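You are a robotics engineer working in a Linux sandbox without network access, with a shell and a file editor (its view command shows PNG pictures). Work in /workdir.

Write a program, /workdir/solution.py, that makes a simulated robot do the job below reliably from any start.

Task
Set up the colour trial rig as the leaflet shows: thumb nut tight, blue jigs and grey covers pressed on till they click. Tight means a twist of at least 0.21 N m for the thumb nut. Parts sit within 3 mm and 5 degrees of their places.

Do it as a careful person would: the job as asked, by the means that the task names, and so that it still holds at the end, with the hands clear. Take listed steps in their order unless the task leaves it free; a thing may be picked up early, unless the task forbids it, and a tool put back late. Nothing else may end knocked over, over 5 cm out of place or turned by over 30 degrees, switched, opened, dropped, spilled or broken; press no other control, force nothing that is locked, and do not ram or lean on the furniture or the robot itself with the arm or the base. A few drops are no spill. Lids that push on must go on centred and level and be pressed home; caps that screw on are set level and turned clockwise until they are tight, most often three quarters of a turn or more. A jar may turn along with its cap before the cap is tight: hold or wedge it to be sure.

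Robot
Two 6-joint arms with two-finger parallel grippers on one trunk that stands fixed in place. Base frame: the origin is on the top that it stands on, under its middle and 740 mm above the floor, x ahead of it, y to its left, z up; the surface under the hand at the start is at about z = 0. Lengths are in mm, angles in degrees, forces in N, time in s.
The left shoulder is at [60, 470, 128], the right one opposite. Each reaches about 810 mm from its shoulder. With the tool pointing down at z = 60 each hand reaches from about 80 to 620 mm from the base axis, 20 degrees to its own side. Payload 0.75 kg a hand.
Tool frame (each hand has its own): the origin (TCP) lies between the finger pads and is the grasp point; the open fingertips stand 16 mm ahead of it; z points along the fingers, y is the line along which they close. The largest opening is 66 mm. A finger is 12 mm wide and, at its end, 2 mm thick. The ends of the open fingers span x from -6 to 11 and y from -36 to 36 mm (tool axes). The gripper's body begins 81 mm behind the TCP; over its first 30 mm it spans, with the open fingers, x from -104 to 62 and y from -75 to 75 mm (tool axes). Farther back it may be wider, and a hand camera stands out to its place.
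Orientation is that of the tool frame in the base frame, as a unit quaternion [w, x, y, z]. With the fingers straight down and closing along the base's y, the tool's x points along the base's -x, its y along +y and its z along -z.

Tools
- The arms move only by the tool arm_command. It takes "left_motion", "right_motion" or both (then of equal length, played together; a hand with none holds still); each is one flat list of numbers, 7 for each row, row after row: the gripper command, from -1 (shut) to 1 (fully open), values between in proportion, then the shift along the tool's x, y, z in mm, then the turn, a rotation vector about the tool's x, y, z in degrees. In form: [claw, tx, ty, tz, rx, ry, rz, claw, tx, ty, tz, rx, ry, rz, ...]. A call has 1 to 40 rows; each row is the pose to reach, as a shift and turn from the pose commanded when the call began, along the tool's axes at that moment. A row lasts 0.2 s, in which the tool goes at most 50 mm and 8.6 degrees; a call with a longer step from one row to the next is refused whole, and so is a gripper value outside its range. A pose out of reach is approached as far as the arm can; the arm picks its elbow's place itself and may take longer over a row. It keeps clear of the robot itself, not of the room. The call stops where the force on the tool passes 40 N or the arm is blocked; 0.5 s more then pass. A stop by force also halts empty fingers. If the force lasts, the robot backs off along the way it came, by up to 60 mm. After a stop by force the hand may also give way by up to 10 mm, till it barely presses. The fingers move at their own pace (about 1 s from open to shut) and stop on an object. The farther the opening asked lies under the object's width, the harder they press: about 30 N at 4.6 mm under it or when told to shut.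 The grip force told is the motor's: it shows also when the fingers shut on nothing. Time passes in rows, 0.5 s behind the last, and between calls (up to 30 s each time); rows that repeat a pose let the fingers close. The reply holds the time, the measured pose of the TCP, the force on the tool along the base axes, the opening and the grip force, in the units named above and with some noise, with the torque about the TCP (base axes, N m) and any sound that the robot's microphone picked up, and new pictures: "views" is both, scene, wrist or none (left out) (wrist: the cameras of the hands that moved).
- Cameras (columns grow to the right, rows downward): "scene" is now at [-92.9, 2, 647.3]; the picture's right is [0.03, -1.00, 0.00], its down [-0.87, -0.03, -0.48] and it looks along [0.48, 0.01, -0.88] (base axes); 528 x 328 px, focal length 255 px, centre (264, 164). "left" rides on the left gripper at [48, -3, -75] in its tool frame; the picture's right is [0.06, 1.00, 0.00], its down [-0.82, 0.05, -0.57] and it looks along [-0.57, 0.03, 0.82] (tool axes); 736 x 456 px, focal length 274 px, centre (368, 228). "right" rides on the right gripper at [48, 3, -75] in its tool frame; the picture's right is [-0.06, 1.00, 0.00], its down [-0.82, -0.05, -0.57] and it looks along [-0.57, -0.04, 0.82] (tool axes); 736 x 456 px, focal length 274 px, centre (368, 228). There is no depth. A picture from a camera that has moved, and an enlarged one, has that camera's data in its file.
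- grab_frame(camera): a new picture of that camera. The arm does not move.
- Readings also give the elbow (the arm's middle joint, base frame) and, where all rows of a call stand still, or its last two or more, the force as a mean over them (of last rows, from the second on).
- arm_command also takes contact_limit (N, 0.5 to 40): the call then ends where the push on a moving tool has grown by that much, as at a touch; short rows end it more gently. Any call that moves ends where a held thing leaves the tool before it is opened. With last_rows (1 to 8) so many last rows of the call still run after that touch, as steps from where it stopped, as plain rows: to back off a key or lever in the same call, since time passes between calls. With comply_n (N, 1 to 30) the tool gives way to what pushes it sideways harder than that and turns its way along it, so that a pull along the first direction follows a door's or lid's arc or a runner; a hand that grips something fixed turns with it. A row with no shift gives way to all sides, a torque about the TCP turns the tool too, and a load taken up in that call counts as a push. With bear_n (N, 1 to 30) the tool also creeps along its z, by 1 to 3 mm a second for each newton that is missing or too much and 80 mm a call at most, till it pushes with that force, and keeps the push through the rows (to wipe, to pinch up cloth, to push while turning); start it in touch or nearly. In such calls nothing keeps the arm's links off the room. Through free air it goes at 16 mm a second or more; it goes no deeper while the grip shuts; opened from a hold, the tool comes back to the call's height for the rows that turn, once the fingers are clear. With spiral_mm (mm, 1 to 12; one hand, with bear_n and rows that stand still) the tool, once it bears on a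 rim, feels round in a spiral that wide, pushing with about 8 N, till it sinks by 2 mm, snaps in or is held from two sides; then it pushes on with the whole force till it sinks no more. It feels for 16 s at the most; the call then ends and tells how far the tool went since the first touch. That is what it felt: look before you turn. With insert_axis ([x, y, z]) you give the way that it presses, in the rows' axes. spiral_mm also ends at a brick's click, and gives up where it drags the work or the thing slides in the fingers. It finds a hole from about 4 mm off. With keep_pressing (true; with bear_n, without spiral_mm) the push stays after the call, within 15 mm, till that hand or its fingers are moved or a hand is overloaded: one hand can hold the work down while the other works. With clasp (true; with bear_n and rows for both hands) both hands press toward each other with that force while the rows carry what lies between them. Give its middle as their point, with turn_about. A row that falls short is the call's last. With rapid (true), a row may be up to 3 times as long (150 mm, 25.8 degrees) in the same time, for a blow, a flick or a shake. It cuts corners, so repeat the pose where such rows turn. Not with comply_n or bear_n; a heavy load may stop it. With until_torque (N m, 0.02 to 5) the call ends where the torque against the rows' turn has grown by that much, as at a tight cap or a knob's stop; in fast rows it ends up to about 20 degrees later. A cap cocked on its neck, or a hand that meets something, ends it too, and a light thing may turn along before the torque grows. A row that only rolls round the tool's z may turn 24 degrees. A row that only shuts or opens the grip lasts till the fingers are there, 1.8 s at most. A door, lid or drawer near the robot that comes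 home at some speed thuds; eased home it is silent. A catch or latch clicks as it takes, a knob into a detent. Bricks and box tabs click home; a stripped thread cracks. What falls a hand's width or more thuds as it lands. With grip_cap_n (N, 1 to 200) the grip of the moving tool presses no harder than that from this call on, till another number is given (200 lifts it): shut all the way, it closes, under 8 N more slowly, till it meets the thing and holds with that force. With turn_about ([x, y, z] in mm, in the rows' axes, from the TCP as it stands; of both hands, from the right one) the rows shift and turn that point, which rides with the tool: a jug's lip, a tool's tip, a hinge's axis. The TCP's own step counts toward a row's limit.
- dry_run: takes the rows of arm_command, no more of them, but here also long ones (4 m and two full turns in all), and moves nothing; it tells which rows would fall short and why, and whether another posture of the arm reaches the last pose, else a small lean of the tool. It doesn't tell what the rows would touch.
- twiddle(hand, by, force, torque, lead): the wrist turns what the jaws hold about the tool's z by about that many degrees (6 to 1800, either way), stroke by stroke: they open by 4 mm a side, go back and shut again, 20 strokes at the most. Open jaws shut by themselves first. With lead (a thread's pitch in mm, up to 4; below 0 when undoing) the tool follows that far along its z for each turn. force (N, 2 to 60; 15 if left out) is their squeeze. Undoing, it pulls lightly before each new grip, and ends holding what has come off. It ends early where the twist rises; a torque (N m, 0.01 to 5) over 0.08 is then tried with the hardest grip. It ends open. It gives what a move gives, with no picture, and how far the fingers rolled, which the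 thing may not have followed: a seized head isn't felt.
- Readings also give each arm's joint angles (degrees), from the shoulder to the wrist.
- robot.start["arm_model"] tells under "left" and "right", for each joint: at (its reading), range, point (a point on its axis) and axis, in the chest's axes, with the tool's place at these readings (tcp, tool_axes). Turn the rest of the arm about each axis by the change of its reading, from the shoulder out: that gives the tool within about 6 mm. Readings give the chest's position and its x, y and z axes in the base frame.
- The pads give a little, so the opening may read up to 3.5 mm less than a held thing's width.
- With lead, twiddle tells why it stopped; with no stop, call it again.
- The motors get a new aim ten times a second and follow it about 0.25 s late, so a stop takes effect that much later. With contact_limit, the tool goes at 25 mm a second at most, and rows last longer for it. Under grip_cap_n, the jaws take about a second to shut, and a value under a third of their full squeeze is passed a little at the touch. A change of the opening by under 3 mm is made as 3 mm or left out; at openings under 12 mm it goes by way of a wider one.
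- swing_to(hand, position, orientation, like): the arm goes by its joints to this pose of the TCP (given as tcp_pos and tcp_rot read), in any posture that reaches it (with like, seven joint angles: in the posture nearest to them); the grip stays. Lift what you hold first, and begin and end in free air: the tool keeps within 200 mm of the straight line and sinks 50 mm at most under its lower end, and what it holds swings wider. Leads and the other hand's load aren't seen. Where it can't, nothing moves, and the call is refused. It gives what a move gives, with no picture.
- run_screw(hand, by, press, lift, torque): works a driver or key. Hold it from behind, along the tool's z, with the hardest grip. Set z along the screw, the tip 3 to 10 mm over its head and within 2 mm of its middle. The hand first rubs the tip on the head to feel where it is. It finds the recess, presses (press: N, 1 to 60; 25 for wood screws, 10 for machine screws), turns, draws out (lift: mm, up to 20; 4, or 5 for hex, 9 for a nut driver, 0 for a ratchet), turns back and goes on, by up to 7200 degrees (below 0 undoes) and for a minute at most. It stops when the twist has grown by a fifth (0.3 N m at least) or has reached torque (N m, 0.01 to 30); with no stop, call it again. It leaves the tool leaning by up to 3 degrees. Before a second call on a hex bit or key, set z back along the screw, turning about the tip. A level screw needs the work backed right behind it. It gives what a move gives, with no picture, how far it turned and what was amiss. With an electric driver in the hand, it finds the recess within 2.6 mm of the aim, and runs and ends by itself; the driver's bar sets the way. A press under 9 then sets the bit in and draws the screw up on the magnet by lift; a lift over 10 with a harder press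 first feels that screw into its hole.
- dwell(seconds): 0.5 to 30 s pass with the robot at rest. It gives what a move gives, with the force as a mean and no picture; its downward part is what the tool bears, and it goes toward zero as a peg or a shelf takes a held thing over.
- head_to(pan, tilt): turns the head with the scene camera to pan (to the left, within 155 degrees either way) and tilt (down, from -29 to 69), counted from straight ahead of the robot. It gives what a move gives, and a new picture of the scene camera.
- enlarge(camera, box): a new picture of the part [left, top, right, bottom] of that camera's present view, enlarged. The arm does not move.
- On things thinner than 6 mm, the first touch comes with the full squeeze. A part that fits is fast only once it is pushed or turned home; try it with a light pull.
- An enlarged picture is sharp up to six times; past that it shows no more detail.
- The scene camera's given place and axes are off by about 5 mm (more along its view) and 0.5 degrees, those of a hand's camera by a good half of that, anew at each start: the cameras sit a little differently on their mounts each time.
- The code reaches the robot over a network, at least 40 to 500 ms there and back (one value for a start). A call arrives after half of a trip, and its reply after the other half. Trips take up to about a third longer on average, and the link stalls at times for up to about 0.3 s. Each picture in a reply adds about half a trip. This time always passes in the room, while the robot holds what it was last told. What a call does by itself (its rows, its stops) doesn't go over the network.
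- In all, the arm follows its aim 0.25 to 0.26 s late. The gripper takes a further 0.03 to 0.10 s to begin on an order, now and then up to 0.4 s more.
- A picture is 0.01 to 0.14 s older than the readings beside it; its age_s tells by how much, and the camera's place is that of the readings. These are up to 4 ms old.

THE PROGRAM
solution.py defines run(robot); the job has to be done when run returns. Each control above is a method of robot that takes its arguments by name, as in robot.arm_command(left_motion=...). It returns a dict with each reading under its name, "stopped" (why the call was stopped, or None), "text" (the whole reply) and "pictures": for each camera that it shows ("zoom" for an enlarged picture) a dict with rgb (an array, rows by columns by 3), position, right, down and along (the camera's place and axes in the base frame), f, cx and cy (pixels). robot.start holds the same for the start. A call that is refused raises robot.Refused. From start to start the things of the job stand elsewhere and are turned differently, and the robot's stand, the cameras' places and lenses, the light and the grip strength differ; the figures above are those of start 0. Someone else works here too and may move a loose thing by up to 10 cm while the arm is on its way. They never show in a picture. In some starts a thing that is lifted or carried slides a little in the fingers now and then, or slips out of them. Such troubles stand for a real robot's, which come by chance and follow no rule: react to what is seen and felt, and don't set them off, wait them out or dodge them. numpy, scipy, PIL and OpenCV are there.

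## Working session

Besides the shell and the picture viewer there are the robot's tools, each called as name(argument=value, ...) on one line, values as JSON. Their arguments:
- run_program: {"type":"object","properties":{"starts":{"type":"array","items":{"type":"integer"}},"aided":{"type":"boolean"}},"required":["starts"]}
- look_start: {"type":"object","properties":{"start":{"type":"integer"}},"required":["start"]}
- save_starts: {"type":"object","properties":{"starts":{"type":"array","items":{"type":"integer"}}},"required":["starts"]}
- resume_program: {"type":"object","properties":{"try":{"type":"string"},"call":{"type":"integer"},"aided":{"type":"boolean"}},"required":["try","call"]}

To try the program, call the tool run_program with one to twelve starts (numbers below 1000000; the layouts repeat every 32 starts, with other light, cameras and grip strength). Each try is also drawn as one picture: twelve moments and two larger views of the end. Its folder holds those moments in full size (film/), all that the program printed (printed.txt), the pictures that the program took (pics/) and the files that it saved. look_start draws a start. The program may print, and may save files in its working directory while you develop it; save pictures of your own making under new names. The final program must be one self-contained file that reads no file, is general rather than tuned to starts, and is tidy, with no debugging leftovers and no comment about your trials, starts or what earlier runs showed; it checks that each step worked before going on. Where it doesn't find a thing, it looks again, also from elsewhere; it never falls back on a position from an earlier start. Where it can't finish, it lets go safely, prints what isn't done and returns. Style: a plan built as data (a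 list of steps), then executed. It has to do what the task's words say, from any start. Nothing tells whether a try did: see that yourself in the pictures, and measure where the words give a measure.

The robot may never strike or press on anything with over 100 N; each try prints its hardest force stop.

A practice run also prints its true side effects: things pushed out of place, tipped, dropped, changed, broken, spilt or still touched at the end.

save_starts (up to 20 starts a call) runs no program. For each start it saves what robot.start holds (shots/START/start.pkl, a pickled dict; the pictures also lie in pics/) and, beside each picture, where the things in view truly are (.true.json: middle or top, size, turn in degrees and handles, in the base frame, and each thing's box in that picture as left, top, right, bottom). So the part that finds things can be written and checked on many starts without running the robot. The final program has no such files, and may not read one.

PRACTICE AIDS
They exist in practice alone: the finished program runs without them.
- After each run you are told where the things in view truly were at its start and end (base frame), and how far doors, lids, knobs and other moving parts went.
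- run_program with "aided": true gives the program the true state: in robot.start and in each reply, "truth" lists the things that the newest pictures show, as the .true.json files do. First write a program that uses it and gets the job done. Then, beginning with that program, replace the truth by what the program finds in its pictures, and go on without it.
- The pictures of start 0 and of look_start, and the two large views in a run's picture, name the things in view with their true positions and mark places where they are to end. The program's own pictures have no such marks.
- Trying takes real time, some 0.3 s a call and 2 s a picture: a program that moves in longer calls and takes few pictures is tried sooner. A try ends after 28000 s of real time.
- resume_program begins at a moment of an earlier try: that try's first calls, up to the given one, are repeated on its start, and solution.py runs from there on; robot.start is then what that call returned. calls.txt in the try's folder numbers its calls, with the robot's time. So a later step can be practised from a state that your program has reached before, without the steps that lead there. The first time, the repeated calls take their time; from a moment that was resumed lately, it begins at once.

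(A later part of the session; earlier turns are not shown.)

```bash
cd /workdir; cat src/i_cell.py src/j_skills.py
```

```text
# --------------------------------------------------------------------------
# The work cell: what is known about it, and looking at it with the hands
# --------------------------------------------------------------------------


WALL = np.mgrid[FAR_EDGE:FAR_EDGE + 1, -900:900:12, 8:400:12].reshape(3, -1).T

SEARCH_ROUND = ((0, 0), (150, 0), (0, -200), (220, -330), (0, -480), (-170, -330), (-170, 0), (0, 200), (-170, 280),
                (220, 300), (0, 520), (0, -680))  # points of the table to look at for a lost thing, counted from the rig


def farthest_apart(postures, count):
    """A varied choice of postures, in an order that is short to go through."""
    Q, weights = np.array(postures), np.array([2, 2, 1.5, 1, 1.3, 0.5])
    chosen = [np.abs(Q - np.median(Q, 0)).sum(1).argmin()]
    while len(chosen) < min(count, len(Q)):
        chosen.append(np.min([np.linalg.norm((Q - Q[k]) * weights, axis=1) for k in chosen], 0).argmax())
    order = [chosen.pop(0)]
    while chosen:
        order.append(chosen.pop(np.argmin([np.abs(Q[k] - Q[order[-1]]).max() for k in chosen])))
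    return Q[order]


class Cell:
    def __init__(self, robot, seats):
        self.robot, self.seats = robot, seats
        self.arms = [Arm(robot, "left"), Arm(robot, "right")]
        self.things, self.rig, self.clutter = [], None, np.zeros((0, 3))
        self.upset = set()  # kinds of which a thing may have fallen over
        self.at_work, self.sightings = None, []
        self.scene, self.scene_error = None, np.eye(4)

    # What is where

    def standing(self):
        """The things that are in no hand."""
        held = [arm.load.thing for arm in self.arms if arm.load]
        return [t for t in self.things if t not in held]

    def forget(self, thing):
        """Gives up what is known of a thing, which may have fallen anywhere."""
        self.upset.add(thing.kind)
        self.things = [t for t in self.things if t is not thing]

    @property
    def clicks(self):
        return sum(arm.clicks for arm in self.arms)

    def loose(self, kind=None):
        return [t for t in self.standing() if t.loose and kind in (None, t.kind)]

    def obstacles(self, *ignored):
        wall = [WALL + (t.T[0, 3], 0, 0) for t in self.things if t.kind is LEAFLET]
        return Obstacles([self.clutter, TRUNK.cloud] + wall + [t.cloud for t in self.standing() if t not in ignored])

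    def neighbours(self, thing):
        return [(t.shape, t.T) for t in self.standing() if t is not thing and t.kind is not LEAFLET
                and np.linalg.norm(t.middle - thing.middle) < t.shape.radius + thing.shape.radius + 60]

    # Moving about

    @staticmethod
    def parking(arm):
        return arm.solve(shift(200, -520 * arm.side, 300) @ DOWN)

    def park(self):
        if self.at_work:
            self.travel(self.at_work, self.parking(self.at_work))
            self.at_work = None

    def travel(self, arm, goal, opening=None, margin=ROOMY):
        """Takes an arm to a posture, with the other one out of its way."""
        if self.at_work is not arm:
            self.park()
            self.at_work = arm
        widest = arm.width if arm.load else max(arm.width, opening or 0)
        arm.sweep(route(arm, goal, self.obstacles(), widest, margin), opening=opening)

    def viewpoints(self, arm, target, distance, tilts, margin):
        """Postures in free air from which the hand's camera sees a point."""
        obstacles, postures = self.obstacles(), []
        for azimuth, tilt, roll in itertools.product(range(0, 360, 30), tilts, range(0, 360, 45)):
            q = arm.solve(gazing(arm, target, distance, azimuth, tilt, roll), 8)
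            if (q is not None and abs(q[3]) < 80 and abs(q[5]) < 150
                    and obstacles.clearance(arm, q, FULL_OPENING, reach=margin) >= margin):
                postures.append(q)
        return postures

    def visit(self, thing, count):
        """Takes a hand to places from which a thing shows well, at a slant, and yields it at each."""
        points, others = thing.cloud[::len(thing.cloud) // 40 + 1], self.neighbours(thing) + [(TRUNK, np.eye(4))]
        options, visited = [], []
        for arm in self.arms:
            for q in self.viewpoints(arm, thing.middle, 190, (35, 50), 25):
                eye = (arm.tool(q) @ arm.mount)[:3, 3]
                met = np.min([shape.entry(T, eye, unit(points - eye))[0] for shape, T in others], 0)
                hidden = np.mean(met < np.linalg.norm(points - eye, axis=1) - 8)
                cost = 10 * hidden + strain(q) + (arm is not self.at_work) + 3 * arm.sameness(arm.tool(q))
                options.append((cost, arm, q, eye))
        for _, arm, q, eye in sorted(options, key=lambda option: option[0]):
            if len(visited) < count and all(np.linalg.norm(eye - other) > 90 for other in visited):
                visited.append(eye)
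                arm.tried.append(arm.tool(q))
                self.travel(arm, q, FULL_OPENING)
                yield arm

    # Looking with the scene camera

    def scene_view(self):
        view = View(self.scene, camera_pose(self.scene) @ self.scene_error)
        view.screens = [(TRUNK, np.eye(4))] + [limb for arm in self.arms for limb in arm.limbs()]
        return view

    def survey(self, pan=0):
        self.park()
        overview = self.robot.head_to(pan=pan, tilt=58)["pictures"]["scene"]
        tiles = [self.robot.enlarge(camera="scene", box=tile)["pictures"]["zoom"] for tile in TILES]
        self.scene = stitched(overview, tiles)
        self.read_scene()

    def read_scene(self):
        view = self.scene_view()
        missing = {kind: 1 for kind in FIXTURES if not any(t.kind is kind for t in self.things)}
        if missing:
            self.things += find(Overhead(view, self.things), missing, self.things)
            self.rig = next((t for t in self.things if t.kind is BASE), None)
        self.clutter = self.take_stock(view).clutter([t for t in self.things if not t.doubtful])

    def align_scene(self):
        """Corrects the scene camera's place, so that it shows the rig where the hands found it."""
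        view = self.scene_view()
        given, points = view.T, corners((-85, 85), (-85, 85), [30])
        pixels = view.project(apply(self.rig.surveyed, points))

        def misfit(twist):
            view.T = given @ from_twist(twist)
            return np.r_[(view.project(apply(self.rig.T, points)) - pixels).ravel() / 0.5, twist / (4, 4, 7, 0.5, 0.5, 0.5)]

        self.scene_error = from_twist(least_squares(misfit, np.zeros(6)).x)
        self.things = [self.rig]
        self.read_scene()

    def take_stock(self, view, centre=None, radius=np.inf):
        """Brings the loose things up to date: all of them, or those that a hand sees round a point."""
        close = centre is not None
        old = [t for t in self.loose() if not close or np.linalg.norm(t.middle - centre) < radius]
        known = [t for t in self.standing() if t not in old]
        flat = Overhead(view, known)
        region = np.linalg.norm(GRID - view.on_level(view.project(centre), 0), axis=2) < radius if close else BENCH
        self.things = [t for t in self.things if t not in old]
        wanted = {kind: kind.count - sum(t.kind is kind for t in self.things) for kind in PARTS}
        found = find(flat, wanted, known, region, self.upset, old)
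        if not close:
            astray = {kind: wanted[kind] - sum(t.kind is kind for t in found) for kind in PARTS if kind in self.upset}
            found += find(flat, astray, known + found, ~BENCH, self.upset)
        for new in found:
            same = [t for t in old if t.kind is new.kind and np.linalg.norm(t.middle - new.middle) < 25]
            thing = min(same, key=lambda t: np.linalg.norm(t.middle - new.middle), default=new)
            if close or not thing.seen_close or np.linalg.norm(thing.middle - new.middle) > 8:
                thing.T, thing.seen_close = new.T, close
            thing.merit = new.merit
            self.things.append(thing)
            if not thing.doubtful:
                self.clutter = self.clutter[np.hypot(*(self.clutter - thing.middle).T[:2]) > thing.shape.radius + 15]
            old = [t for t in old if t is not thing]
        for thing in old:
            if not flat.refutes(thing) and sum(t.kind is thing.kind for t in self.things) < thing.kind.count:
                thing.merit = 0.0
                self.things.append(thing)
        return flat

    # Looking with the hands

    def view(self, arm):
        view = hand_view(arm, arm.picture())
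        view.screens = [(TRUNK, np.eye(4))] + ([(arm.load.shape, arm.pose @ arm.load.grip)] if arm.load else [])
        return view

    def calibrate(self, arm):
        """Looks at the base from many sides, to learn where the hand and its camera truly are."""
        for q in farthest_apart(self.viewpoints(arm, apply(self.rig.T, (0, 0, 30)), 250, (10, 25, 40), 45), 9):
            self.travel(arm, q, FULL_OPENING, margin=35)
            view = self.view(arm)
            found = seek_landmark(BASE.shape, self.rig.T, view, 20 if arm.calibrated else 46)
            if found.support > 0.65:
                self.sightings.append(Sighting(arm, arm.joints, self.rig, view, found))
                adjust(self.arms, self.sightings)
                arm.calibrated = sum(s.arm is arm for s in self.sightings) >= 3

    def look_for(self, thing, arm):
        """Looks at a loose thing from where the hand is. Returns whether it is there."""
        view, centre = self.view(arm), thing.middle
        for radius in (thing.shape.radius + 65, 200):
            self.take_stock(view, centre, radius)
            if thing in self.things:
                return thing.merit > 0
        return False

    def examine(self, things):
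        """Takes a hand's camera to each of some loose things, and forgets those that it does not find."""
        for thing in things:
            if thing in self.things and not any(self.look_for(thing, arm) or thing not in self.things
                                                for arm in self.visit(thing, 2)):
                self.forget(thing)

    def examine_doubtful(self):
        self.examine([t for t in self.things if t.doubtful])

    def search(self, kind):
        """Looks for a loose thing of a kind: with the scene camera, and then all over the table with the hands'."""
        self.upset.add(kind)
        self.survey()
        self.examine_doubtful()
        for x, y in SEARCH_ROUND:
            target = self.rig.T[:3, 3] + (x, y, 0)
            postures = [(arm, q) for arm in self.arms for q in self.viewpoints(arm, target, 300, (0, 15, 30), 25)]
            if postures and not self.loose(kind):
                arm, q = min(postures, key=lambda option: strain(option[1]) + 5 * option[0].tool(option[1])[2, 2])
                self.travel(arm, q, FULL_OPENING)
                self.take_stock(self.view(arm), target, 240)

    def drift(self, view):
        """The small move that takes the rig from where it is known to where this view shows it."""
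        members = [t for t in self.things if t is self.rig or (t.seat and t.kind not in (JIG, COVER))]
        assembly = joined([(t.shape, inv(self.rig.T) @ t.T) for t in members])
        others = [(t.shape, t.T) for t in self.things if t.seat and t not in members]
        found = fit(assembly, self.rig.T, [view], (1.5, 1.5, 1, 0.25, 0.25, 0.3), (8, 5, 4, 3, 3), others)
        return found.T @ inv(self.rig.T)

    def refit(self, thing, view, sigma, T=None):
        """Fits a thing near its known pose, or near T."""
        return fit(thing.shape, thing.T if T is None else T, [view], sigma, (12, 8, 6, 4, 3, 3), self.neighbours(thing))

    def check_grip(self, arm, view):
        """Measures how the load lies in the hand; it may have slid along the pads, or swung or rolled between them."""
        load, tool, view.screens = arm.load, arm.pose, []

        def measured(T):
            return fit(load.shape, T, [view], (2, 0.6, 2, 1, 3, 1), (12, 8, 6, 4, 3, 3), frame=tool)

        down = -tool[2, :3] * (1, 0, 1)
        slides = [tool @ from_twist(np.r_[down * mm, 0, turn, 0]) @ inv(tool)
                  for mm in (0, 4, 8) for turn in (0, -9, 9, -18, 18)]
        rolls = (0, -7, 7, -14, 14, -21, 21) if load.thing.kind in (SHIELD, JIG) else (0,)
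        found = measured(tool @ load.grip)
        for changes in (zip(slides[:1] * 6, rolls[1:]), zip(slides[1:], [0] * 14), itertools.product(slides[1:], rolls[1:])):
            if found.support < 0.8:
                best = max((measured(slide @ tool @ load.grip @ rz(roll)) for slide, roll in changes),
                           key=lambda other: other.support, default=found)
                found = best if best.support > found.support + 0.06 else found
        if found.support < 0.5:
            raise Trouble("the %s lies badly in the hand" % load.thing.kind.name)
        load.grip = inv(tool) @ found.T
        view.screens = [(TRUNK, np.eye(4)), (load.shape, found.T)]
        return found
# --------------------------------------------------------------------------
# Taking things and putting them down
# --------------------------------------------------------------------------

ELBOW_ROOM = 130.0  # things as near as this may keep the hand from another


def takeable(arms, thing, obstacles, limit=np.inf):
    return any(best_stance(arm, thing, grasp, alike(thing.kind, thing.T), obstacles, 0, limit - grasp.cost)
               for grasp in thing.kind.grasps for arm in arms)


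def clearing(cell, things, wanted=None):
    """A move that takes one of some things out of the way, or away from a wanted one. None if there is none."""
    for thing in things:
        obstacles = cell.obstacles(thing)
        spots = free_spots(thing, obstacles, cell.rig, (wanted or thing).middle, ELBOW_ROOM + 20 if wanted else 90)
        as_it_lies = Destination(thing, releases(thing, spots, [thing.kind.lie(thing.T)]), obstacles)
        move = righting(thing, spots, obstacles).move(cell.arms, thing.T) or as_it_lies.move(cell.arms, thing.T)
        if move:
            return move
    return None


def hemmed_in(cell):
    """The loose things that the hands could not take once the rig has grown up to their turn."""
    found, grown_up = [], []
    for kind, group in itertools.groupby(cell.seats, lambda seat: seat.kind):
        grown_up += [apply(cell.rig.T @ seat.T, kind.shape.cloud) for seat in group]
        fixed = Obstacles(grown_up + [TRUNK.cloud] + [t.cloud for t in cell.things if not t.loose])
        found += [t for t in cell.loose(kind)
                  if np.linalg.norm(t.middle - cell.rig.middle) < 260 and not takeable(cell.arms, t, fixed, 6)]
    return found


def next_move(cell, kind, goals, lift):
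    """The best move toward getting a thing of a kind to one of the goals: straight there, or by way of the table."""
    arms, loose = cell.arms, cell.loose()
    on_rig = lying_over(Thing(kind, goals[0][0]), goals[0][0], loose) + lying_over(cell.rig, cell.rig.T, loose)
    in_the_way = [t for t in on_rig if t.kind is not kind]
    covered = {t: lying_over(t, t.T, loose) for t in [t for t in on_rig if t.kind is kind][:1] or cell.loose(kind)}
    things = [t for t in covered if not covered[t]]
    move = clearing(cell, in_the_way or ([] if things else sum(covered.values(), [])))
    if move:
        return move

    def options(thing):
        """Ways to move a thing, the shortest first."""
        obstacles = cell.obstacles(thing)
        direct = Destination(thing, goals, obstacles, lift, final=True)
        yield direct.move(arms, thing.T, EASY[True])
        spots = free_spots(thing, obstacles, cell.rig)
        righted = righting(thing, spots, obstacles)
        yield righted.move(arms, thing.T, EASY[False])
        yield restaging(arms, thing, spots, obstacles, (direct, righted)).move(arms, thing.T) if takeable(
            arms, thing, obstacles) else None
        yield direct.move(arms, thing.T) or righted.move(arms, thing.T)

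    things = things or list(covered)
    for moves in zip(*map(options, things)):
        if any(moves):
            return min(filter(None, moves), key=lambda m: m.cost - m.thing.seen_close + 3 * (m.thing.merit == 0))
    for thing in things:
        apart = {t: np.linalg.norm(t.middle - thing.middle) for t in loose if t is not thing}
        move = clearing(cell, sorted((t for t in apart if apart[t] < ELBOW_ROOM), key=apart.get), thing)
        if move:
            return move
    return None


def close_in(arm, T, back):
    """Goes to the tool pose T along the fingers, from that far back."""
    arm.settle(T @ shift(z=12 - back), 2, 3)
    arm.glide(T @ shift(z=-14), 12)
    arm.settle(T @ shift(z=-12), 2, 5, 2)
    arm.glide(T, 5)
    arm.settle(T, 1.2, 0.9, 3)


def grip(thing, pick):
    """Shuts the fingers on a thing, coming from the stance's hover."""
    arm = pick.arm
    close_in(arm, pick.tool, np.linalg.norm(pick.way(pick.empty)))
    arm.set_opening(0)
    if not -6 < arm.width - pick.grasp.width < 3:
        raise Trouble("the %s was missed" % thing.kind.name)
    arm.load = Load(thing, inv(pick.grasp.T), pick)


def confirmed(cell, move):
    """Looks at the thing from the hover. Returns the move fitted to what is seen, or None if it has to be planned anew."""
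    thing, pick = move.thing, move.pick
    cell.travel(pick.arm, pick.empty, pick.opening)
    if not cell.look_for(thing, pick.arm):
        pick.arm.tried.append(pick.tool)
        thing.misses += 1
        if thing.misses > 2:
            cell.forget(thing)
        return None
    place = min((T for T, _ in alike(thing.kind, thing.T)), key=lambda T: np.abs(T - pick.place)[:3, :3].sum())
    change = to_twist(inv(pick.place) @ place)
    if np.linalg.norm(change[:3]) > 15 or np.linalg.norm(change[3:]) > 12:
        return None
    pick = stance(pick.arm, thing, pick.grasp, place, cell.obstacles(thing))
    if pick and abs(pick.opening - pick.arm.opening) > 2:
        pick.arm.set_opening(pick.opening)
    return pick and move._replace(pick=pick)


def let_go(put):
    """Opens the fingers and draws them back."""
    arm = put.arm
    if arm.load:
        arm.load.thing.T = arm.pose @ arm.load.grip
    arm.set_opening(put.opening)
    arm.load = None
    arm.draw(put.way(put.empty))


def set_down(cell, put):
    """Lays the load on the table and looks how it has come to lie."""
    arm, load, thing = put.arm, put.arm.load, put.arm.load.thing
    cell.travel(arm, put.loaded)
    with contextlib.suppress(Trouble):
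        cell.check_grip(arm, cell.view(arm))
    lowest = [apply(place, thing.shape.points)[:, 2].min() for place in (put.place, put.tool @ load.grip)]
    T = shift(z=lowest[0] - lowest[1]) @ put.tool
    arm.glide(shift(z=6) @ T, 10)
    arm.glide(shift(z=-0.5) @ T, 4, free=False)
    let_go(put)
    lie = thing.kind.lie(thing.T)
    cell.upset |= {thing.kind} if lie not in thing.kind.usual else set()
    level = min((rx(lie) @ rz(yaw) for yaw in thing.kind.turns), key=lambda R: angle_between(R[2, :3], thing.T[2, :3]))
    foot = min(apply(thing.T, thing.shape.points), key=lambda point: point[2])
    thing.T = about(foot, swing(thing.T[:3, :3] @ level[2, :3], UP)) @ thing.T
    thing.T = shift(z=-apply(thing.T, thing.shape.points)[:, 2].min()) @ thing.T
    cell.look_for(thing, arm)


def carry_out(cell, move):
    """Takes a thing up, and puts it down again unless the move is final. Returns whether it was where it was expected."""
    move = confirmed(cell, move)
    if move is None:
        return False
    thing, pick, arm = move.thing, move.pick, move.pick.arm
    arm.tried.append(pick.tool)
    grip(thing, pick)
    cell.check_grip(arm, cell.view(arm))
    arm.draw(pick.way(pick.loaded))
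    arm.tried.append(move.put.tool)
    if not move.final:
        set_down(cell, move.put)
    return True


def fetch(cell, kind, goals, lift):
    """Takes up a thing of a kind so that it can go to one of the goals. Returns the stance for that."""
    for _ in range(12):
        cell.examine_doubtful()
        if not cell.loose(kind):
            cell.search(kind)
        if not cell.loose(kind):
            raise Trouble("no %s is to be seen" % kind.name)
        move = next_move(cell, kind, goals, lift)
        if move is None:
            cell.examine(cell.loose(kind))
            move = next_move(cell, kind, goals, lift)
        if move is None:
            raise Trouble("no way to take a %s" % kind.name)
        if carry_out(cell, move) and move.final:
            return move.put
    raise Trouble("no %s could be taken up" % kind.name)


def make_safe(cell):
    """After a trouble: puts a load back where it was taken from, even one held by an edge, and draws the hand clear."""
    arm = cell.at_work
    if arm is None:
        return
    if arm.holds():
        rise(cell, arm, UP)
        set_down(cell, arm.load.origin)
    elif arm.load:
        if arm.width > THINNEST:
            rise(cell, arm, UP)
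            cell.travel(arm, arm.load.origin.loaded)
            arm.set_opening(arm.load.origin.opening)
        cell.forget(arm.load.thing)
        arm.load = None
    elif arm.squeeze > 5:
        arm.set_opening(arm.width + 10)
    rise(cell, arm, -arm.pose[:3, 2])


def rise(cell, arm, direction):
    """Moves in a straight line till the hand and its load are in free air."""
    obstacles, goal = cell.obstacles(), None
    for distance in range(0, 130, 10):
        q = arm.solve(shift(*(direction * distance)) @ arm.pose, 1)
        if q is None:
            break
        goal = arm.tool(q)
        if obstacles.clearance(arm, q, arm.width, arm.load) >= ROOMY:
            break
    if goal is not None:
        arm.glide(goal, 8, free=False)
```

```bash
cd /workdir; cat src/k_assembly.py src/l_plan.py
```

```text
# --------------------------------------------------------------------------
# Checking the parts on the rig
# --------------------------------------------------------------------------

LEANS = (0, 10, -10, 20, -20, 30, -30)
HOLDS = {JIG: [g for along in (15, -15) for g in from_above(88, 4, 20, (0, 180), LEANS, along)],
         COVER: from_above(19, 5, 25.2, (0, 180), LEANS)}  # for turning and pressing a part on its seat
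SURE, UNSURE = (1, 1, 0.6, 0.3, 0.3, 4), (1.5, 1.5, 4, 1.5, 1.5, 4)


class Seat:
    """A place on the rig. On its way down the part may land on a rim at the heights catches, and stops at rest.
    A part that sits on another has that one's seat as its host."""

    def __init__(self, name, kind, T, catches, rest=0.0, host=None):
        self.name, self.kind, self.T, self.catches, self.rest, self.host = name, kind, T, catches, rest, host
        self.thing, self.clicks_before, self.done = None, 0, set()

    def redo(self, action):
        self.done = {step for step in self.done if step.action is not action}

    def turn(self, angle):
        """Notes that the part has turned on its spindle."""
        for seat in filter(None, (self, self.host)):
            seat.thing.T = seat.thing.T @ rz(angle)

    def vacate(self):
        """Counts the part as loose again, and its steps as undone."""
        self.thing.seat, self.thing, self.done = None, None, set()


def sight(cell, seat, view, expected, sigma):
    """Fits a part on the rig; it may have been turned, or have stuck on its way down. None if it does not show clearly."""
    def clarity(found):
        return found.support * min(found.count / 45, 1)

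    found = cell.refit(seat.thing, view, sigma, expected)
    if found.support < 0.7:
        changes = [shift(z=catch - seat.rest) for catch in seat.catches]
        changes += [inv(expected) @ slid(seat.kind.shape, expected, view, 5, cell.neighbours(seat.thing))]
        changes += [rz(yaw) for yaw in range(-80, 81, 10) if yaw and seat.kind in HOLDS]
        best = max((cell.refit(seat.thing, view, sigma, expected @ change) for change in changes), key=clarity)
        found = best if clarity(best) > max(found.support + 0.15, 0.65) else found
    return found.T if clarity(found) > (0.3 if sigma is SURE and found.support > 0.75 else 0.55) else None


def locate(cell, seat, view):
    """The pose of a part on the rig, as the hand that took the view has to go by."""
    expected = cell.drift(view) @ seat.thing.T
    seen = sight(cell, seat, view, expected, SURE)
    seen = expected if seen is None else seen
    turn, top = heading((inv(expected) @ seen)[:3, 0]), seat.kind.shape.points[:, 2].max() * UP
    seat.turn(turn)
    if abs(turn) > 8:
        seat.redo(turn_round)
        raise Trouble("the %s has been turned" % seat.name)
    return shift(*apply(seen, top)[:2], (apply(expected, top) - top)[2]) @ rz(heading(seen[:3, 0]))


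def inspect(cell, seat, slanted=False):
    """Makes sure that a part is on its seat, from where the hand is or else from other sides. Returns its height over it."""
    thing, goal, T = seat.thing, cell.rig.T @ seat.T, None
    here = [cell.at_work] if cell.at_work and not slanted else []
    for arm in itertools.chain(here, cell.visit(thing, 3)):
        view = cell.view(arm)
        drift = cell.drift(view)
        seen = sight(cell, seat, view, drift @ thing.T, UNSURE)
        if seen is None:
            continue
        T, ray = inv(drift) @ seen, unit(apply(seen, thing.shape.centre) - view.eye)
        off = apply(T, thing.shape.centre) - apply(goal, thing.shape.centre)
        off -= ray * (off[:2] @ ray[:2]) / (ray[:2] @ ray[:2] + 0.05)  # distance is what a picture tells least well
        if np.hypot(*off[:2]) < 3.5 and -5 < off[2] < seat.rest + 5 and angle_between(T[:3, 2], UP) < 6:
            seat.turn(heading((inv(thing.T) @ T)[:3, 0]))
            return off[2]
    seat.vacate()
    if T is None:
        cell.forget(thing)
    else:
        thing.T = T
    raise Trouble("the %s is not in its place" % seat.name)


# --------------------------------------------------------------------------
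# Putting the rig together
# --------------------------------------------------------------------------

SEARCH = [(0, 0), (0, 0)] + [tuple(ring(radius, 0, n=6)[k, :2]) for radius in (1.3, 2.5) for k in (0, 3, 1, 4, 2, 5)]
PITCH, STROKE, TWIST = 1.25, 165, 0.33


def align(cell, put, seat):
    """Hovers over the seat, measuring both the grip and the rig. Returns the pose that the load is to reach."""
    arm, load = put.arm, put.arm.load
    on_host = seat.host and inv(seat.host.thing.T) @ put.place
    for _ in range(2):
        view = cell.view(arm)
        cell.check_grip(arm, view)
        place = locate(cell, seat.host, view) @ on_host if seat.host else cell.drift(view) @ put.place
        arm.glide(shift(z=seat.catches[0] + 7) @ place @ inv(load.grip), 10)
    return place


def thread_on(arm, seat, place):
    """Lowers the load past each catch, trying a little to the sides where it lands on a rim."""
    def above(height, aside=(0, 0)):
        return shift(*aside, height) @ place @ inv(arm.load.grip)

    for catch in seat.catches:
        for aside in SEARCH:
            if catch == seat.catches[0]:
                arm.settle(above(catch + 3, aside), 0.5, 2)
            else:
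                arm.glide(above(catch + 3, aside), 5, free=False)
            arm.glide(above(catch - 8, aside), 3, free=False)
            if (arm.pose @ arm.load.grip)[2, 3] - place[2, 3] < catch - 3.5:
                break
        else:
            raise Trouble("the %s does not go on" % seat.name)
    arm.glide(above(seat.rest - 1), 5, free=False)


def put_on(cell, seat):
    """Fetches a part and slides it down onto its seat."""
    kind, goal = seat.kind, cell.rig.T @ seat.T
    if seat.host:
        goal = seat.host.thing.T @ inv(seat.host.T) @ seat.T
    goals = [(goal @ rz(yaw), abs(yaw) / 180) for yaw in range(-180, 180, 15)] if kind is JIG else alike(kind, goal)
    put = fetch(cell, kind, goals, seat.catches[0])
    arm, thing = put.arm, put.arm.load.thing
    cell.travel(arm, put.loaded)
    seat.clicks_before = cell.clicks
    try:
        thread_on(arm, seat, align(cell, put, seat))
    except Trouble:
        if arm.holds():
            if seat.host:
                seat.host.redo(turn_round)
            raise
    let_go(put)
    thing.T, thing.seat, seat.thing = shift(z=seat.rest) @ (goal if seat.host else put.place), seat, thing
    inspect(cell, seat)


def upright(arm, point, roll):
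    """The posture with the tool straight down at a point, and the wrist rolled clockwise by so much."""
    return np.r_[arm.posture(shift(*point) @ rz(heading(point - arm.shoulder)) @ DOWN)[:5], roll * arm.side]


def over_nut(cell, seat):
    """Brings the open fingers round the nut, with the wrist wound back. Returns the arm and its TCP's place."""
    point = seat.thing.T[:3, 3] + (FINGERTIP + 1.5) * UP
    arm = min(cell.arms, key=lambda a: np.linalg.norm(point - a.shoulder))
    cell.travel(arm, upright(arm, point + 60 * UP, -STROKE), 42)
    point[:2] = locate(cell, seat, cell.view(arm))[:2, 3]
    close_in(arm, arm.tool(upright(arm, point, -STROKE)), 60)
    return arm, point


def off_nut(arm):
    arm.set_opening(42)
    arm.glide(shift(z=60) @ arm.pose, 12)


def set_height(cell, seat, height):
    seat.thing.T[2, 3] = (cell.rig.T @ seat.T)[2, 3] + np.clip(height, 0, seat.rest)


def run_down(cell, seat):
    """Turns the nut with a light grip, stroke by stroke, till it meets the shield."""
    arm, point = over_nut(cell, seat)
    lowest = (cell.rig.T @ seat.T)[2, 3] + FINGERTIP + 1.5
    for _ in range(10):
        arm.set_opening(0, most=12)
        point[2] = max(point[2] - PITCH * STROKE / 180, lowest)
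        try:
            arm.sweep([upright(arm, point, STROKE)], free=False, until_torque=0.12)
        except Stopped:
            break
        arm.set_opening(42)
        arm.sweep([upright(arm, point, -STROKE)])
    set_height(cell, seat, point[2] - lowest)
    off_nut(arm)
    height = inspect(cell, seat, slanted=True)
    set_height(cell, seat, height)
    if height > 2.5:
        raise Trouble("the thumb nut is not down")


def tighten(cell, seat):
    """Twists the nut with a firm grip, a little at a time, till the wrist feels that it is tight."""
    arm, point = over_nut(cell, seat)
    arm.set_opening(0)
    for roll in np.arange(2 - STROKE, 0, 2):
        arm.follow([upright(arm, point, roll)], free=False)
        if -arm.moment @ arm.pose[:3, 2] >= TWIST:
            set_height(cell, seat, 0)
            off_nut(arm)
            return
    seat.redo(run_down)
    raise Trouble("the thumb nut is not tight")


def stances_at(cell, thing):
    """The stances in which a hand can take hold of a part on its seat."""
    obstacles = cell.obstacles(thing)
    found = [stance(arm, thing, grasp, thing.T, obstacles, None) for arm in cell.arms for grasp in HOLDS[thing.kind]]
    for hold in filter(None, found):
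        hold.cost += hold.grasp.cost
        yield hold


def strokes(cell, thing, turns):
    """Ways to turn a seated part by one of some angles, or as far as an arm can: (cost, angle, first and last stance)."""
    obstacles = cell.obstacles(thing)
    for first, turn in itertools.product(stances_at(cell, thing), turns):
        arm, grasp = first.arm, first.grasp
        angles, last = [], arm.solve(thing.T @ grasp.T)
        for angle in np.linspace(0, turn, int(abs(turn) / 6) + 2)[1:]:
            q = arm.solve(thing.T @ rz(angle) @ grasp.T, 6)
            if q is None or np.abs(q - last).max() > 25 or obstacles.clearance(arm, q, first.opening, reach=3) < 3:
                break
            angles, last = [angle] + angles, q
        for angle in angles:
            end = stance(arm, thing, grasp, thing.T @ rz(angle), obstacles, None)
            if end:
                yield abs(turn - angle) / 6 + max(first.cost, end.cost + grasp.cost), angle, first, end
                break


def take_hold(cell, seat, hold, force):
    """Grips a part on its seat. Returns the part's pose as that hand sees it."""
    arm = hold.arm
    arm.tried.append(hold.tool)
    cell.travel(arm, hold.empty, hold.opening)
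    seen = locate(cell, seat, cell.view(arm))
    close_in(arm, seen @ hold.grasp.T, np.linalg.norm(hold.way(hold.empty)))
    arm.set_opening(0, most=force)
    if abs(arm.width - hold.grasp.width) > 4:
        raise Trouble("the %s was missed" % seat.name)
    return seen


def turn_round(cell, seat):
    """Looks at a jig or a cover, and turns it on its spindle till it points as in the leaflet."""
    thing, goal = seat.thing, cell.rig.T @ seat.T
    for _ in range(8):
        inspect(cell, seat)
        off = heading((inv(thing.T) @ goal)[:3, 0])
        if abs(off) < 2:
            return
        turns = [off] + [off - 360 * np.sign(off)] * int(abs(off) > 120)
        best = min(strokes(cell, thing, turns), key=lambda option: option[0], default=None)
        if best is None:
            break
        _, _, first, end = best
        arm, grasp = first.arm, first.grasp
        seen = take_hold(cell, seat, first, 15)
        turn = best[1] + heading((inv(thing.T) @ first.place)[:3, 0])
        arm.follow([arm.posture(seen @ rz(turn * share) @ grasp.T) for share in eased(abs(turn) / 6)], free=False)
        seat.turn(turn)
        let_go(end)
    raise Trouble("the %s is turned wrongly" % seat.name)


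def press_home(cell, seat):
    """Holds a part firmly and presses it down, harder and harder till it clicks; else it is to be put on anew."""
    for _ in range(2):
        if cell.clicks > seat.clicks_before:
            break
        hold = min(stances_at(cell, seat.thing), key=lambda option: option.cost, default=None)
        if hold is None:
            raise Trouble("no way to press the %s" % seat.name)
        arm = hold.arm
        take_hold(cell, seat, hold, 200)
        q, start = arm.q, arm.pose[:3, 3]
        with contextlib.suppress(Stopped):
            for force in range(4, 46, 3):
                arm.follow([q], free=False, push=(0, 0, -force), rest=2)
                if cell.clicks > seat.clicks_before or np.linalg.norm(arm.pose[:3, 3] - start) > 9:
                    break
        arm.follow([arm.q], free=False)
        let_go(hold)
    if cell.clicks == seat.clicks_before:
        seat.vacate()
        raise Trouble("the %s has not clicked" % seat.name)
    set_height(cell, seat, 0)
# --------------------------------------------------------------------------
# The plan
# --------------------------------------------------------------------------

CORNERS = dict(zip(("far left", "near left", "far right", "near right"), PINS))
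ATTEMPTS = 6
Step = collections.namedtuple("Step", "title action seat")


def find_rig(cell, _):
    """Folds the arms away and looks over the table, from other angles too if the base does not show."""
    for arm in cell.arms:
        arm.sweep([cell.parking(arm)])
    for pan in (0, -20, 20):
        cell.survey(pan)
        if cell.rig:
            return
    raise Trouble("the base is not to be seen")


def calibrate(cell, _):
    for arm in reversed(cell.arms):
        if not arm.calibrated:
            cell.calibrate(arm)
    if not all(arm.calibrated for arm in cell.arms):
        raise Trouble("the hands' cameras do not find the base")
    cell.park()
    cell.align_scene()


def make_room(cell, _):
    """Moves aside the parts that the growing rig would shut in."""
    for _ in range(6):
        cell.examine_doubtful()
        move = clearing(cell, hemmed_in(cell))
        if move is None:
            return
        carry_out(cell, move)


def stand_clear(cell, _):
    cell.park()


def make_seats():
    def four(name, kind, height, catches, rest=0.0, hosts=(None,) * 4):
        return [Seat("%s %s" % (corner, name), kind, shift(*at, height) @ rz(-90), catches, rest, host)
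                for (corner, at), host in zip(CORNERS.items(), hosts)]

    jigs = four("jig", JIG, 80.3, (30.7,), 0.7)
    return [Seat("drive wheel", WHEEL, shift(z=30), (62, 25)), *four("spindle", SPINDLE, 30, (22,)),
            Seat("spray shield", SHIELD, shift(z=55), (56, 37, 26)), Seat("thumb nut", NUT, shift(z=74), (18,), 7.5),
            *four("cone", CONE, 57.3, (54, 23)), *jigs, *four("cover", COVER, 151.6, (29,), 1, jigs)]


def make_plan(seats):
    base = Seat("base", BASE, np.eye(4), ())
    fastening = {NUT: [("run down", run_down), ("tighten", tighten)],
                 JIG: [("turn", turn_round), ("press home", press_home), ("straighten", turn_round)],
                 COVER: [("press home", press_home), ("straighten", turn_round)]}
    plan = [Step("find the base", find_rig, base), Step("calibrate the hands", calibrate, base),
            Step("make room round the base", make_room, base)]
    plan += [Step("%s the %s" % (verb, seat.name), action, seat)
             for seat in seats for verb, action in [("put on", put_on)] + fastening.get(seat.kind, [])]
    plan += [Step("check the %s" % seat.name, turn_round, seat) for seat in seats if seat.kind is COVER]
    return plan + [Step("take the hands clear", stand_clear, base)]


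def recover(cell):
    """Brings the hands to safety after a trouble, and looks at the table anew."""
    for _ in range(3):
        try:
            make_safe(cell)
            cell.survey()
            return
        except (Trouble, cell.robot.Refused, ValueError) as trouble:
            print("While recovering:", trouble)


def run(robot):
    seats = make_seats()
    cell, plan, failures = Cell(robot, seats), make_plan(seats), collections.Counter()
    while True:
        undone = [step for step in plan if step not in step.seat.done]
        if not undone or failures[undone[0]] == ATTEMPTS:
            break
        step = undone[0]
        try:
            step.action(cell, step.seat)
            step.seat.done.add(step)
            for arm in cell.arms:
                arm.tried.clear()
        except (Trouble, robot.Refused, ValueError) as trouble:
            print("Could not %s: %s." % (step.title, trouble))
            failures[step] += 1
            recover(cell)
    print("Not done: %s." % "; ".join(step.title for step in undone) if undone else "The rig is set up.")
```

```bash
cd /workdir; cat dev/cv.sh; cat dev/pl.py | head -60; cat dev/harness.py | head -120; cat dev/vs.py
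```

```text
#!/bin/bash
# cv.sh RUN FROMCALL TOCALL [regex for stock] [width]
python3 - "$@" <<'P'
import sys,re
run,a,b=sys.argv[1],int(sys.argv[2]),int(sys.argv[3]); pat=sys.argv[4] if len(sys.argv)>4 else 'cover'; W=int(sys.argv[5]) if len(sys.argv)>5 else 150
for l in open('/workdir/runs/%s/trace.txt'%run):
    m=re.match(r'\[(\d+)\]',l)
    if not m or not a<=int(m[1])<=b: continue
    l=l.rstrip()
    if ' stock' in l: l=m[0]+' st '+'; '.join(re.sub(r'\s+',' ',p).replace('cover ','') for p in re.split(r'; |\ds ',l) if re.search(pat,p))
    elif 'MOVE' in l and ' to (' in l: continue
    elif 'MOVE' in l: l=l.split(' open')[0]
    elif not re.search('CARRY|PRINT|open 0|STEP put|gripfail',l): continue
    print(re.sub(r'\.\d\b','',l).replace('primed ','')[:W])
P
import sys; sys.path.insert(0,'/workdir/dev')
from n1 import *
class R0: start=pickle.load(open('/workdir/shots/0/start.pkl','rb'))
def cell_of(run,index=-1,drop=None):
    L=[d for d in pickle.load(open('/workdir/runs/%s/log.pkl'%run,'rb')) if d['arm']=='scene']; d=L[index] if index<50 else next(x for x in L if x['call']==index)
    seats=make_seats(); c=Cell(R0,seats); c.things=things_of(d,seats); c.rig=next(t for t in c.things if t.kind is BASE); c.upset={KINDS[k] for k in d['upset']}
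    c.things=[t for t in c.things if not(t.loose and t.kind is drop)]
    for t in c.things:
        if t.seat: t.seat.thing=t
    for a in c.arms: a.joints=c.parking(a)
    v=View(dict(rgb=cv2.imdecode(d['jpg'],1),f=d['f'],cx=d['c'][0],cy=d['c'][1]),d['T']); v.screens=[(TRUNK,np.eye(4))]+[l for a in c.arms for l in a.limbs()]
    c.clutter=c.take_stock(v).clutter([t for t in c.things if not t.doubtful]); c.v=v
    return c
def goals_of(c,seat):
    goal=c.rig.T@seat.T
    return [(goal @ rz(yaw), abs(yaw) / 180) for yaw in range(-180, 180, 15)] if seat.kind is JIG else alike(seat.kind, goal)
def chain(c,seat,n=6):
    out=[]; t0=time.process_time()
    for _ in range(n):
        m=next_move(c,seat.kind,goals_of(c,seat),seat.catches[0])
        if m is None: out.append('NOWAY'); break
        t=m.thing; out.append('%s%d:g%d c%.0f->%s'%('' if t.kind is seat.kind else t.kind.name,t.kind.lie(t.T),t.kind.grasps.index(m.pick.grasp),m.cost,'FINAL' if m.final else '%.0f'%angle_between(m.put.place[:3,2],UP)))
        if m.final: break
        P=m.put.place; lie=t.kind.lie(P); level=min((rx(lie)@rz(y) for y in t.kind.turns),key=lambda R:angle_between(R[2,:3],P[2,:3]))
        P=about(apply(P,t.shape.centre),swing(P[:3,:3]@level[2,:3],UP))@P; t.T=shift(z=-apply(P,t.shape.points)[:,2].min())@P
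    return ' | '.join(out)+'  %.0fs'%(time.process_time()-t0)
import pickle,os,time,base64,zlib,sys,re,traceback
np.set_printoptions(precision=2,suppress=True,linewidth=190)
LOG=[]; OUT=open('trace.txt','w'); NCALL=[0]; T00=time.process_time()
def say(*a): print('[%d]'%NCALL[0],*a,file=OUT,flush=True)
class Proxy:
    def __init__(s,r): s.r=r; s.start=r.start; s.Refused=r.Refused; s.truth={}
    def __getattr__(s,n):
        f=getattr(s.r,n)
        def g(**k):
            NCALL[0]+=1; o=f(**k)
            extra={x:o[x] for x in o if not(x.startswith(('left','right','chest','head')) or x in('text','pictures','clock','stopped','truth','taken','stops so far'))}
            if n!='enlarge' and (o.get('stopped') or extra) or 'out of reach' in o['text']: say('   !!',n,o.get('stopped'),extra,'OOR' if 'out of reach' in o['text'] else '')
            if n in('twiddle',) or re.search('click|thud|sound|crack',o['text']): say('   TEXT',' | '.join(l for l in o['text'].split('\n') if not l.startswith(('left_','right_','chest','head ','truth')))[:600])
            if n=='grab_frame' and NCALL[0]<19: say('KEYS',list(o))
            if o.get('truth'): TRUTH[:]=o['truth']
            return o
        return g
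TRUTH=[]
def short(T):
    return '(%.1f %.1f %.1f | tilt %.1f yaw %.1f)'%(*T[:3,3],angle_between(T[:3,2],UP),heading(T[:3,0]))
def overlay(tag,view,items):
    im=view.rgb.copy()
    for shape,T,col in items:
        P=outline(shape,T,view,3.0)[0]
        for u,v in view.project(apply(T,P)): im[int(v),int(u)]=col
    cv2.putText(im,'%d %s'%(NCALL[0],tag),(3,14),0,0.5,(255,255,0),1,cv2.LINE_AA)
    cv2.imwrite('v_%04d_%s.jpg'%(NCALL[0],tag.replace(' ','_')),im[...,::-1],[cv2.IMWRITE_JPEG_QUALITY,88])
def wrapm(cls,name):
    def deco(h):
        f=getattr(cls,name); setattr(cls,name,lambda s,*a,**k:h(f,s,*a,**k))
    return deco
def wrapf(name):
    def deco(h):
        if name in globals(): f=globals()[name]; globals()[name]=lambda *a,**k:h(f,*a,**k)
    return deco
@wrapm(Arm,'follow')
def _(f,s,path,*a,**k):
    try: f(s,path,*a,**k)
    finally:
        G=s.tool(path[-1]); P=s.pose; e=to_twist(inv(G)@P)
        say('  %s n=%d to'%(s.name[0],len(path)),G[:3,3].round(1),'err',(P[:3,3]-G[:3,3]).round(1),'%.1fdeg'%np.linalg.norm(e[3:]),'F',s.force.round(0),'Mz %.2f'%s.moment[2],'w %.1f'%s.width,k.get('push',''))
MOT=[]
@wrapm(Arm,'send')
def _(f,s,aims,*a,**k):
    c=s.command; j=s.joints; r=False
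    try: f(s,aims,*a,**k); r=True
    finally: MOT.append(dict(call=NCALL[0],arm=s.name,step=inv(c)@aims[-1],j0=j,j=s.joints,ok=r,stand=s.stand,force=s.force,n=len(aims),load=s.load and s.load.thing.kind.name,clock=s.reply['clock']))
@wrapm(Arm,'learn')
def _(f,s,goal,lead,travel):
    MOT[-1].update(goal=goal-s.offsets,lead=lead,travel=travel); f(s,goal,lead,travel)
@wrapm(Arm,'set_opening')
def _(f,s,o,*a,**k):
    P=s.pose; r=f(s,o,*a,**k); say('  open %.1f -> %.1f  %.0fN moved'%(o,s.width,s.squeeze),(s.pose[:3,3]-P[:3,3]).round(1)); return r
def listing(s): return [(t.kind.name,t.T,t.seat and t.seat.name,t.merit,t.seen_close) for t in s.things]
@wrapm(Cell,'view')
def _(f,s,arm):
    v=f(s,arm); LOG.append(dict(call=NCALL[0],arm=arm.name,jpg=cv2.imencode('.png',v.rgb)[1],T=v.T,f=v.f,c=v.c,tool=arm.pose,width=arm.width,load=arm.load and (arm.load.thing.kind.name,arm.load.grip),things=listing(s),truth=list(TRUTH),upset=[k.name for k in s.upset])); return v
@wrapm(Cell,'take_stock')
def _(f,s,view,centre=None,radius=np.inf):
    before={t:t.middle for t in s.things}; t0=time.process_time(); r=f(s,view,centre,radius)
    L=[t for t in s.loose() if centre is None or t not in before or np.linalg.norm(t.middle-centre)<radius]
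    say(' stock %.1fs'%(time.process_time()-t0),'; '.join('%s %.2f %s t%.0f %s'%(t.kind.name.split()[-1],t.merit,t.middle.round().astype(int),angle_between(t.T[:3,2],UP),'d%.1f'%np.linalg.norm(t.middle-before[t]) if t in before else 'NEW') for t in L),*['GONE '+t.kind.name for t in before if t not in s.things])
    overlay('stock',view,[(t.shape,t.T,(0,255,0) if t.merit else (255,0,0)) for t in L])
    if centre is None: LOG.append(dict(call=NCALL[0],arm='scene',jpg=cv2.imencode('.jpg',view.rgb,[cv2.IMWRITE_JPEG_QUALITY,97])[1],T=view.T,f=view.f,c=view.c,things=listing(s),upset=[k.name for k in s.upset]))
    return r
FITS=[]
@wrapm(Cell,'refit')
def _(f,s,thing,view,*a,**k):
    F=f(s,thing,view,*a,**k); FITS.append(F); return F
@wrapf('sight')
def _(f,cell,seat,view,expected,sigma):
    FITS.clear(); T=f(cell,seat,view,expected,sigma); F=next((x for x in FITS if x.T is T),FITS[0]); c=seat.thing.shape.centre
    say(' sight',seat.name,'%.2f n=%d'%(F.support,F.count),'NONE' if T is None else 'WIDE' if F is not FITS[0] else '',short(F.T),'moved',(apply(F.T,c)-apply(expected,c)).round(1)); overlay('sight',view,[(seat.thing.shape,F.T,(0,255,0) if T is not None else (255,0,0))]); return T
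@wrapm(Cell,'check_grip')
def _(f,s,arm,view,*a,**k):
    g=arm.load.grip
    try: F=f(s,arm,view,*a,**k)
    except Trouble: overlay('gripfail',view,[(arm.load.shape,arm.pose@g,(255,0,0))]); raise
    say(' grip %.2f n=%d'%(F.support,F.count),'change',to_twist(arm.load.grip@inv(g)).round(1)); sc,view.screens=view.screens,[]; overlay('grip',view,[(arm.load.shape,F.T,(0,255,0))]); view.screens=sc; return F
@wrapm(Cell,'drift')
def _(f,s,view,*a,**k):
    D=f(s,view,*a,**k); say(' drift',to_twist(inv(s.rig.T)@D@s.rig.T).round(2)); return D
@wrapf('next_move')
def _(f,*a,**k):
    t0=time.process_time(); m=f(*a,**k); say('MOVE none') if m is None else say('MOVE %.1fs'%(time.process_time()-t0),m.thing.kind.name,m.thing.middle.round(),m.pick.arm.name,'final' if m.final else 'to %s'%short(m.put.place),'cost %.1f grasp %d'%(m.cost,m.thing.kind.grasps.index(m.pick.grasp)),'open',m.pick.opening,m.put.opening,m.pick.empty.round(0),m.put.loaded.round(0)); return m
@wrapf('carry_out')
def _(f,cell,m):
    if not m.final: say('CARRY',m.thing.kind.name,m.pick.arm.name,'grasp',m.thing.kind.grasps.index(m.pick.grasp),short(m.pick.place),'to',short(m.put.place))
    return f(cell,m)
@wrapf('inspect')
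def _(f,cell,seat,*a,**k):
    r=f(cell,seat,*a,**k); say('INSPECT',seat.name,'h %.1f yaw %.1f'%(r,heading(seat.thing.T[:3,0])),[(t['centre'],t['yaw'],t['tilt']) for t in truly(seat.kind.name,seat.thing.middle) if np.linalg.norm(t['centre']-seat.thing.middle)<25]); return r
KINDS={k.name:k for k in list(globals().values()) if isinstance(k,Kind)}
def snapshot(cell,tag,extra=None):
    st=dict(call=NCALL[0],arms=[{k:v for k,v in a.__dict__.items() if k not in('robot','reply','load')} for a in cell.arms],things=listing(cell),clutter=cell.clutter.astype('f2'),at=cell.at_work and cell.at_work.name,upset=[k.name for k in cell.upset],scene_error=cell.scene_error,extra=extra)
    pickle.dump(st,open('state_%04d_%s.pkl'%(NCALL[0],tag.replace(' ','_')),'wb')); say('== state',tag,'cpu %.0f'%(time.process_time()-T00))
def restore(robot,st,seats):
    cell=Cell.__new__(Cell); cell.robot=robot; cell.arms=[]; cell.sightings=[]; cell.scene=None
    for d in st['arms']: a=Arm.__new__(Arm); a.__dict__.update(d); a.robot=robot; a.load=None; cell.arms.append(a)
    cell.things=[]
    for n,T,seat,merit,close in st['things']:
        t=Thing(KINDS[n],T,merit); t.seen_close=close; cell.things.append(t)
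        if seat: t.seat=next(x for x in seats if x.name==seat); t.seat.thing=t
    cell.rig=next(t for t in cell.things if t.kind is BASE); cell.clutter=st['clutter'].astype(float); cell.at_work=next((a for a in cell.arms if a.name==st['at']),None); NCALL[0]=st['call']
    cell.upset={KINDS[n] for n in st['upset']}; cell.scene_error=st['scene_error']
    return cell
def finish(): pickle.dump(MOT,open('mot.pkl','wb')); pickle.dump(LOG,open('log.pkl','wb')); OUT.flush()
STATE=None
def truly(name,near=None):
    L=[t for t in TRUTH if name in t['name']]
    if near is not None: L=sorted(L,key=lambda t:np.linalg.norm(np.array(t['centre'])[:len(near)]-near))[:1]
    return [{k:v for k,v in t.items() if k not in('name','box')} for t in L]

def wrap_step(name):
    f=globals()[name]
    def g(cell,seat):
        say('STEP',name,seat.name,'cpu %.0f'%(time.process_time()-T00))
        try: f(cell,seat)
        except Exception as e: say('TROUBLE',e,'@',[(x.name,x.lineno) for x in traceback.extract_tb(e.__traceback__) if x.name not in('_','<lambda>','g')][-4:]); raise
        if 0: say('  TRUE',[(t['centre'],t['yaw'],t['tilt'],t['foot_top_z']) for t in truly(seat.kind.name,seat.thing.middle) if np.linalg.norm(t['centre']-seat.thing.middle)<25])
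"""vs.py RUN:CALL ... -> /tmp/m1.png of the overlay pictures"""
import sys,glob,cv2,numpy as np,os
ims=[]; run=None
for a in sys.argv[1:]:
    if ':' in a: run,a=a.split(':')
    for f in sorted(glob.glob('/workdir/runs/%s/v_%04d_*.jpg'%(run,int(a))))[:1]:
        im=cv2.imread(f); W=int(os.environ.get('W',490)); ims.append(cv2.resize(im,(W,W*456//736),interpolation=cv2.INTER_AREA))
C=int(os.environ.get('C',3)); ims+=[np.zeros_like(ims[0])]*(-len(ims)%C)
cv2.imwrite('/tmp/m1.png',np.vstack([np.hstack(ims[i:i+C]) for i in range(0,len(ims),C)]))
```

```bash
cd /workdir; sh dev/cv.sh 036_start34 395 425 | cut -c1-220 | head -70
```

```text
[416]   open 0 -> 10  13N moved [0 0 0]
[416] PRINT Could not turn the far left jig: the far left jig was missed.
```

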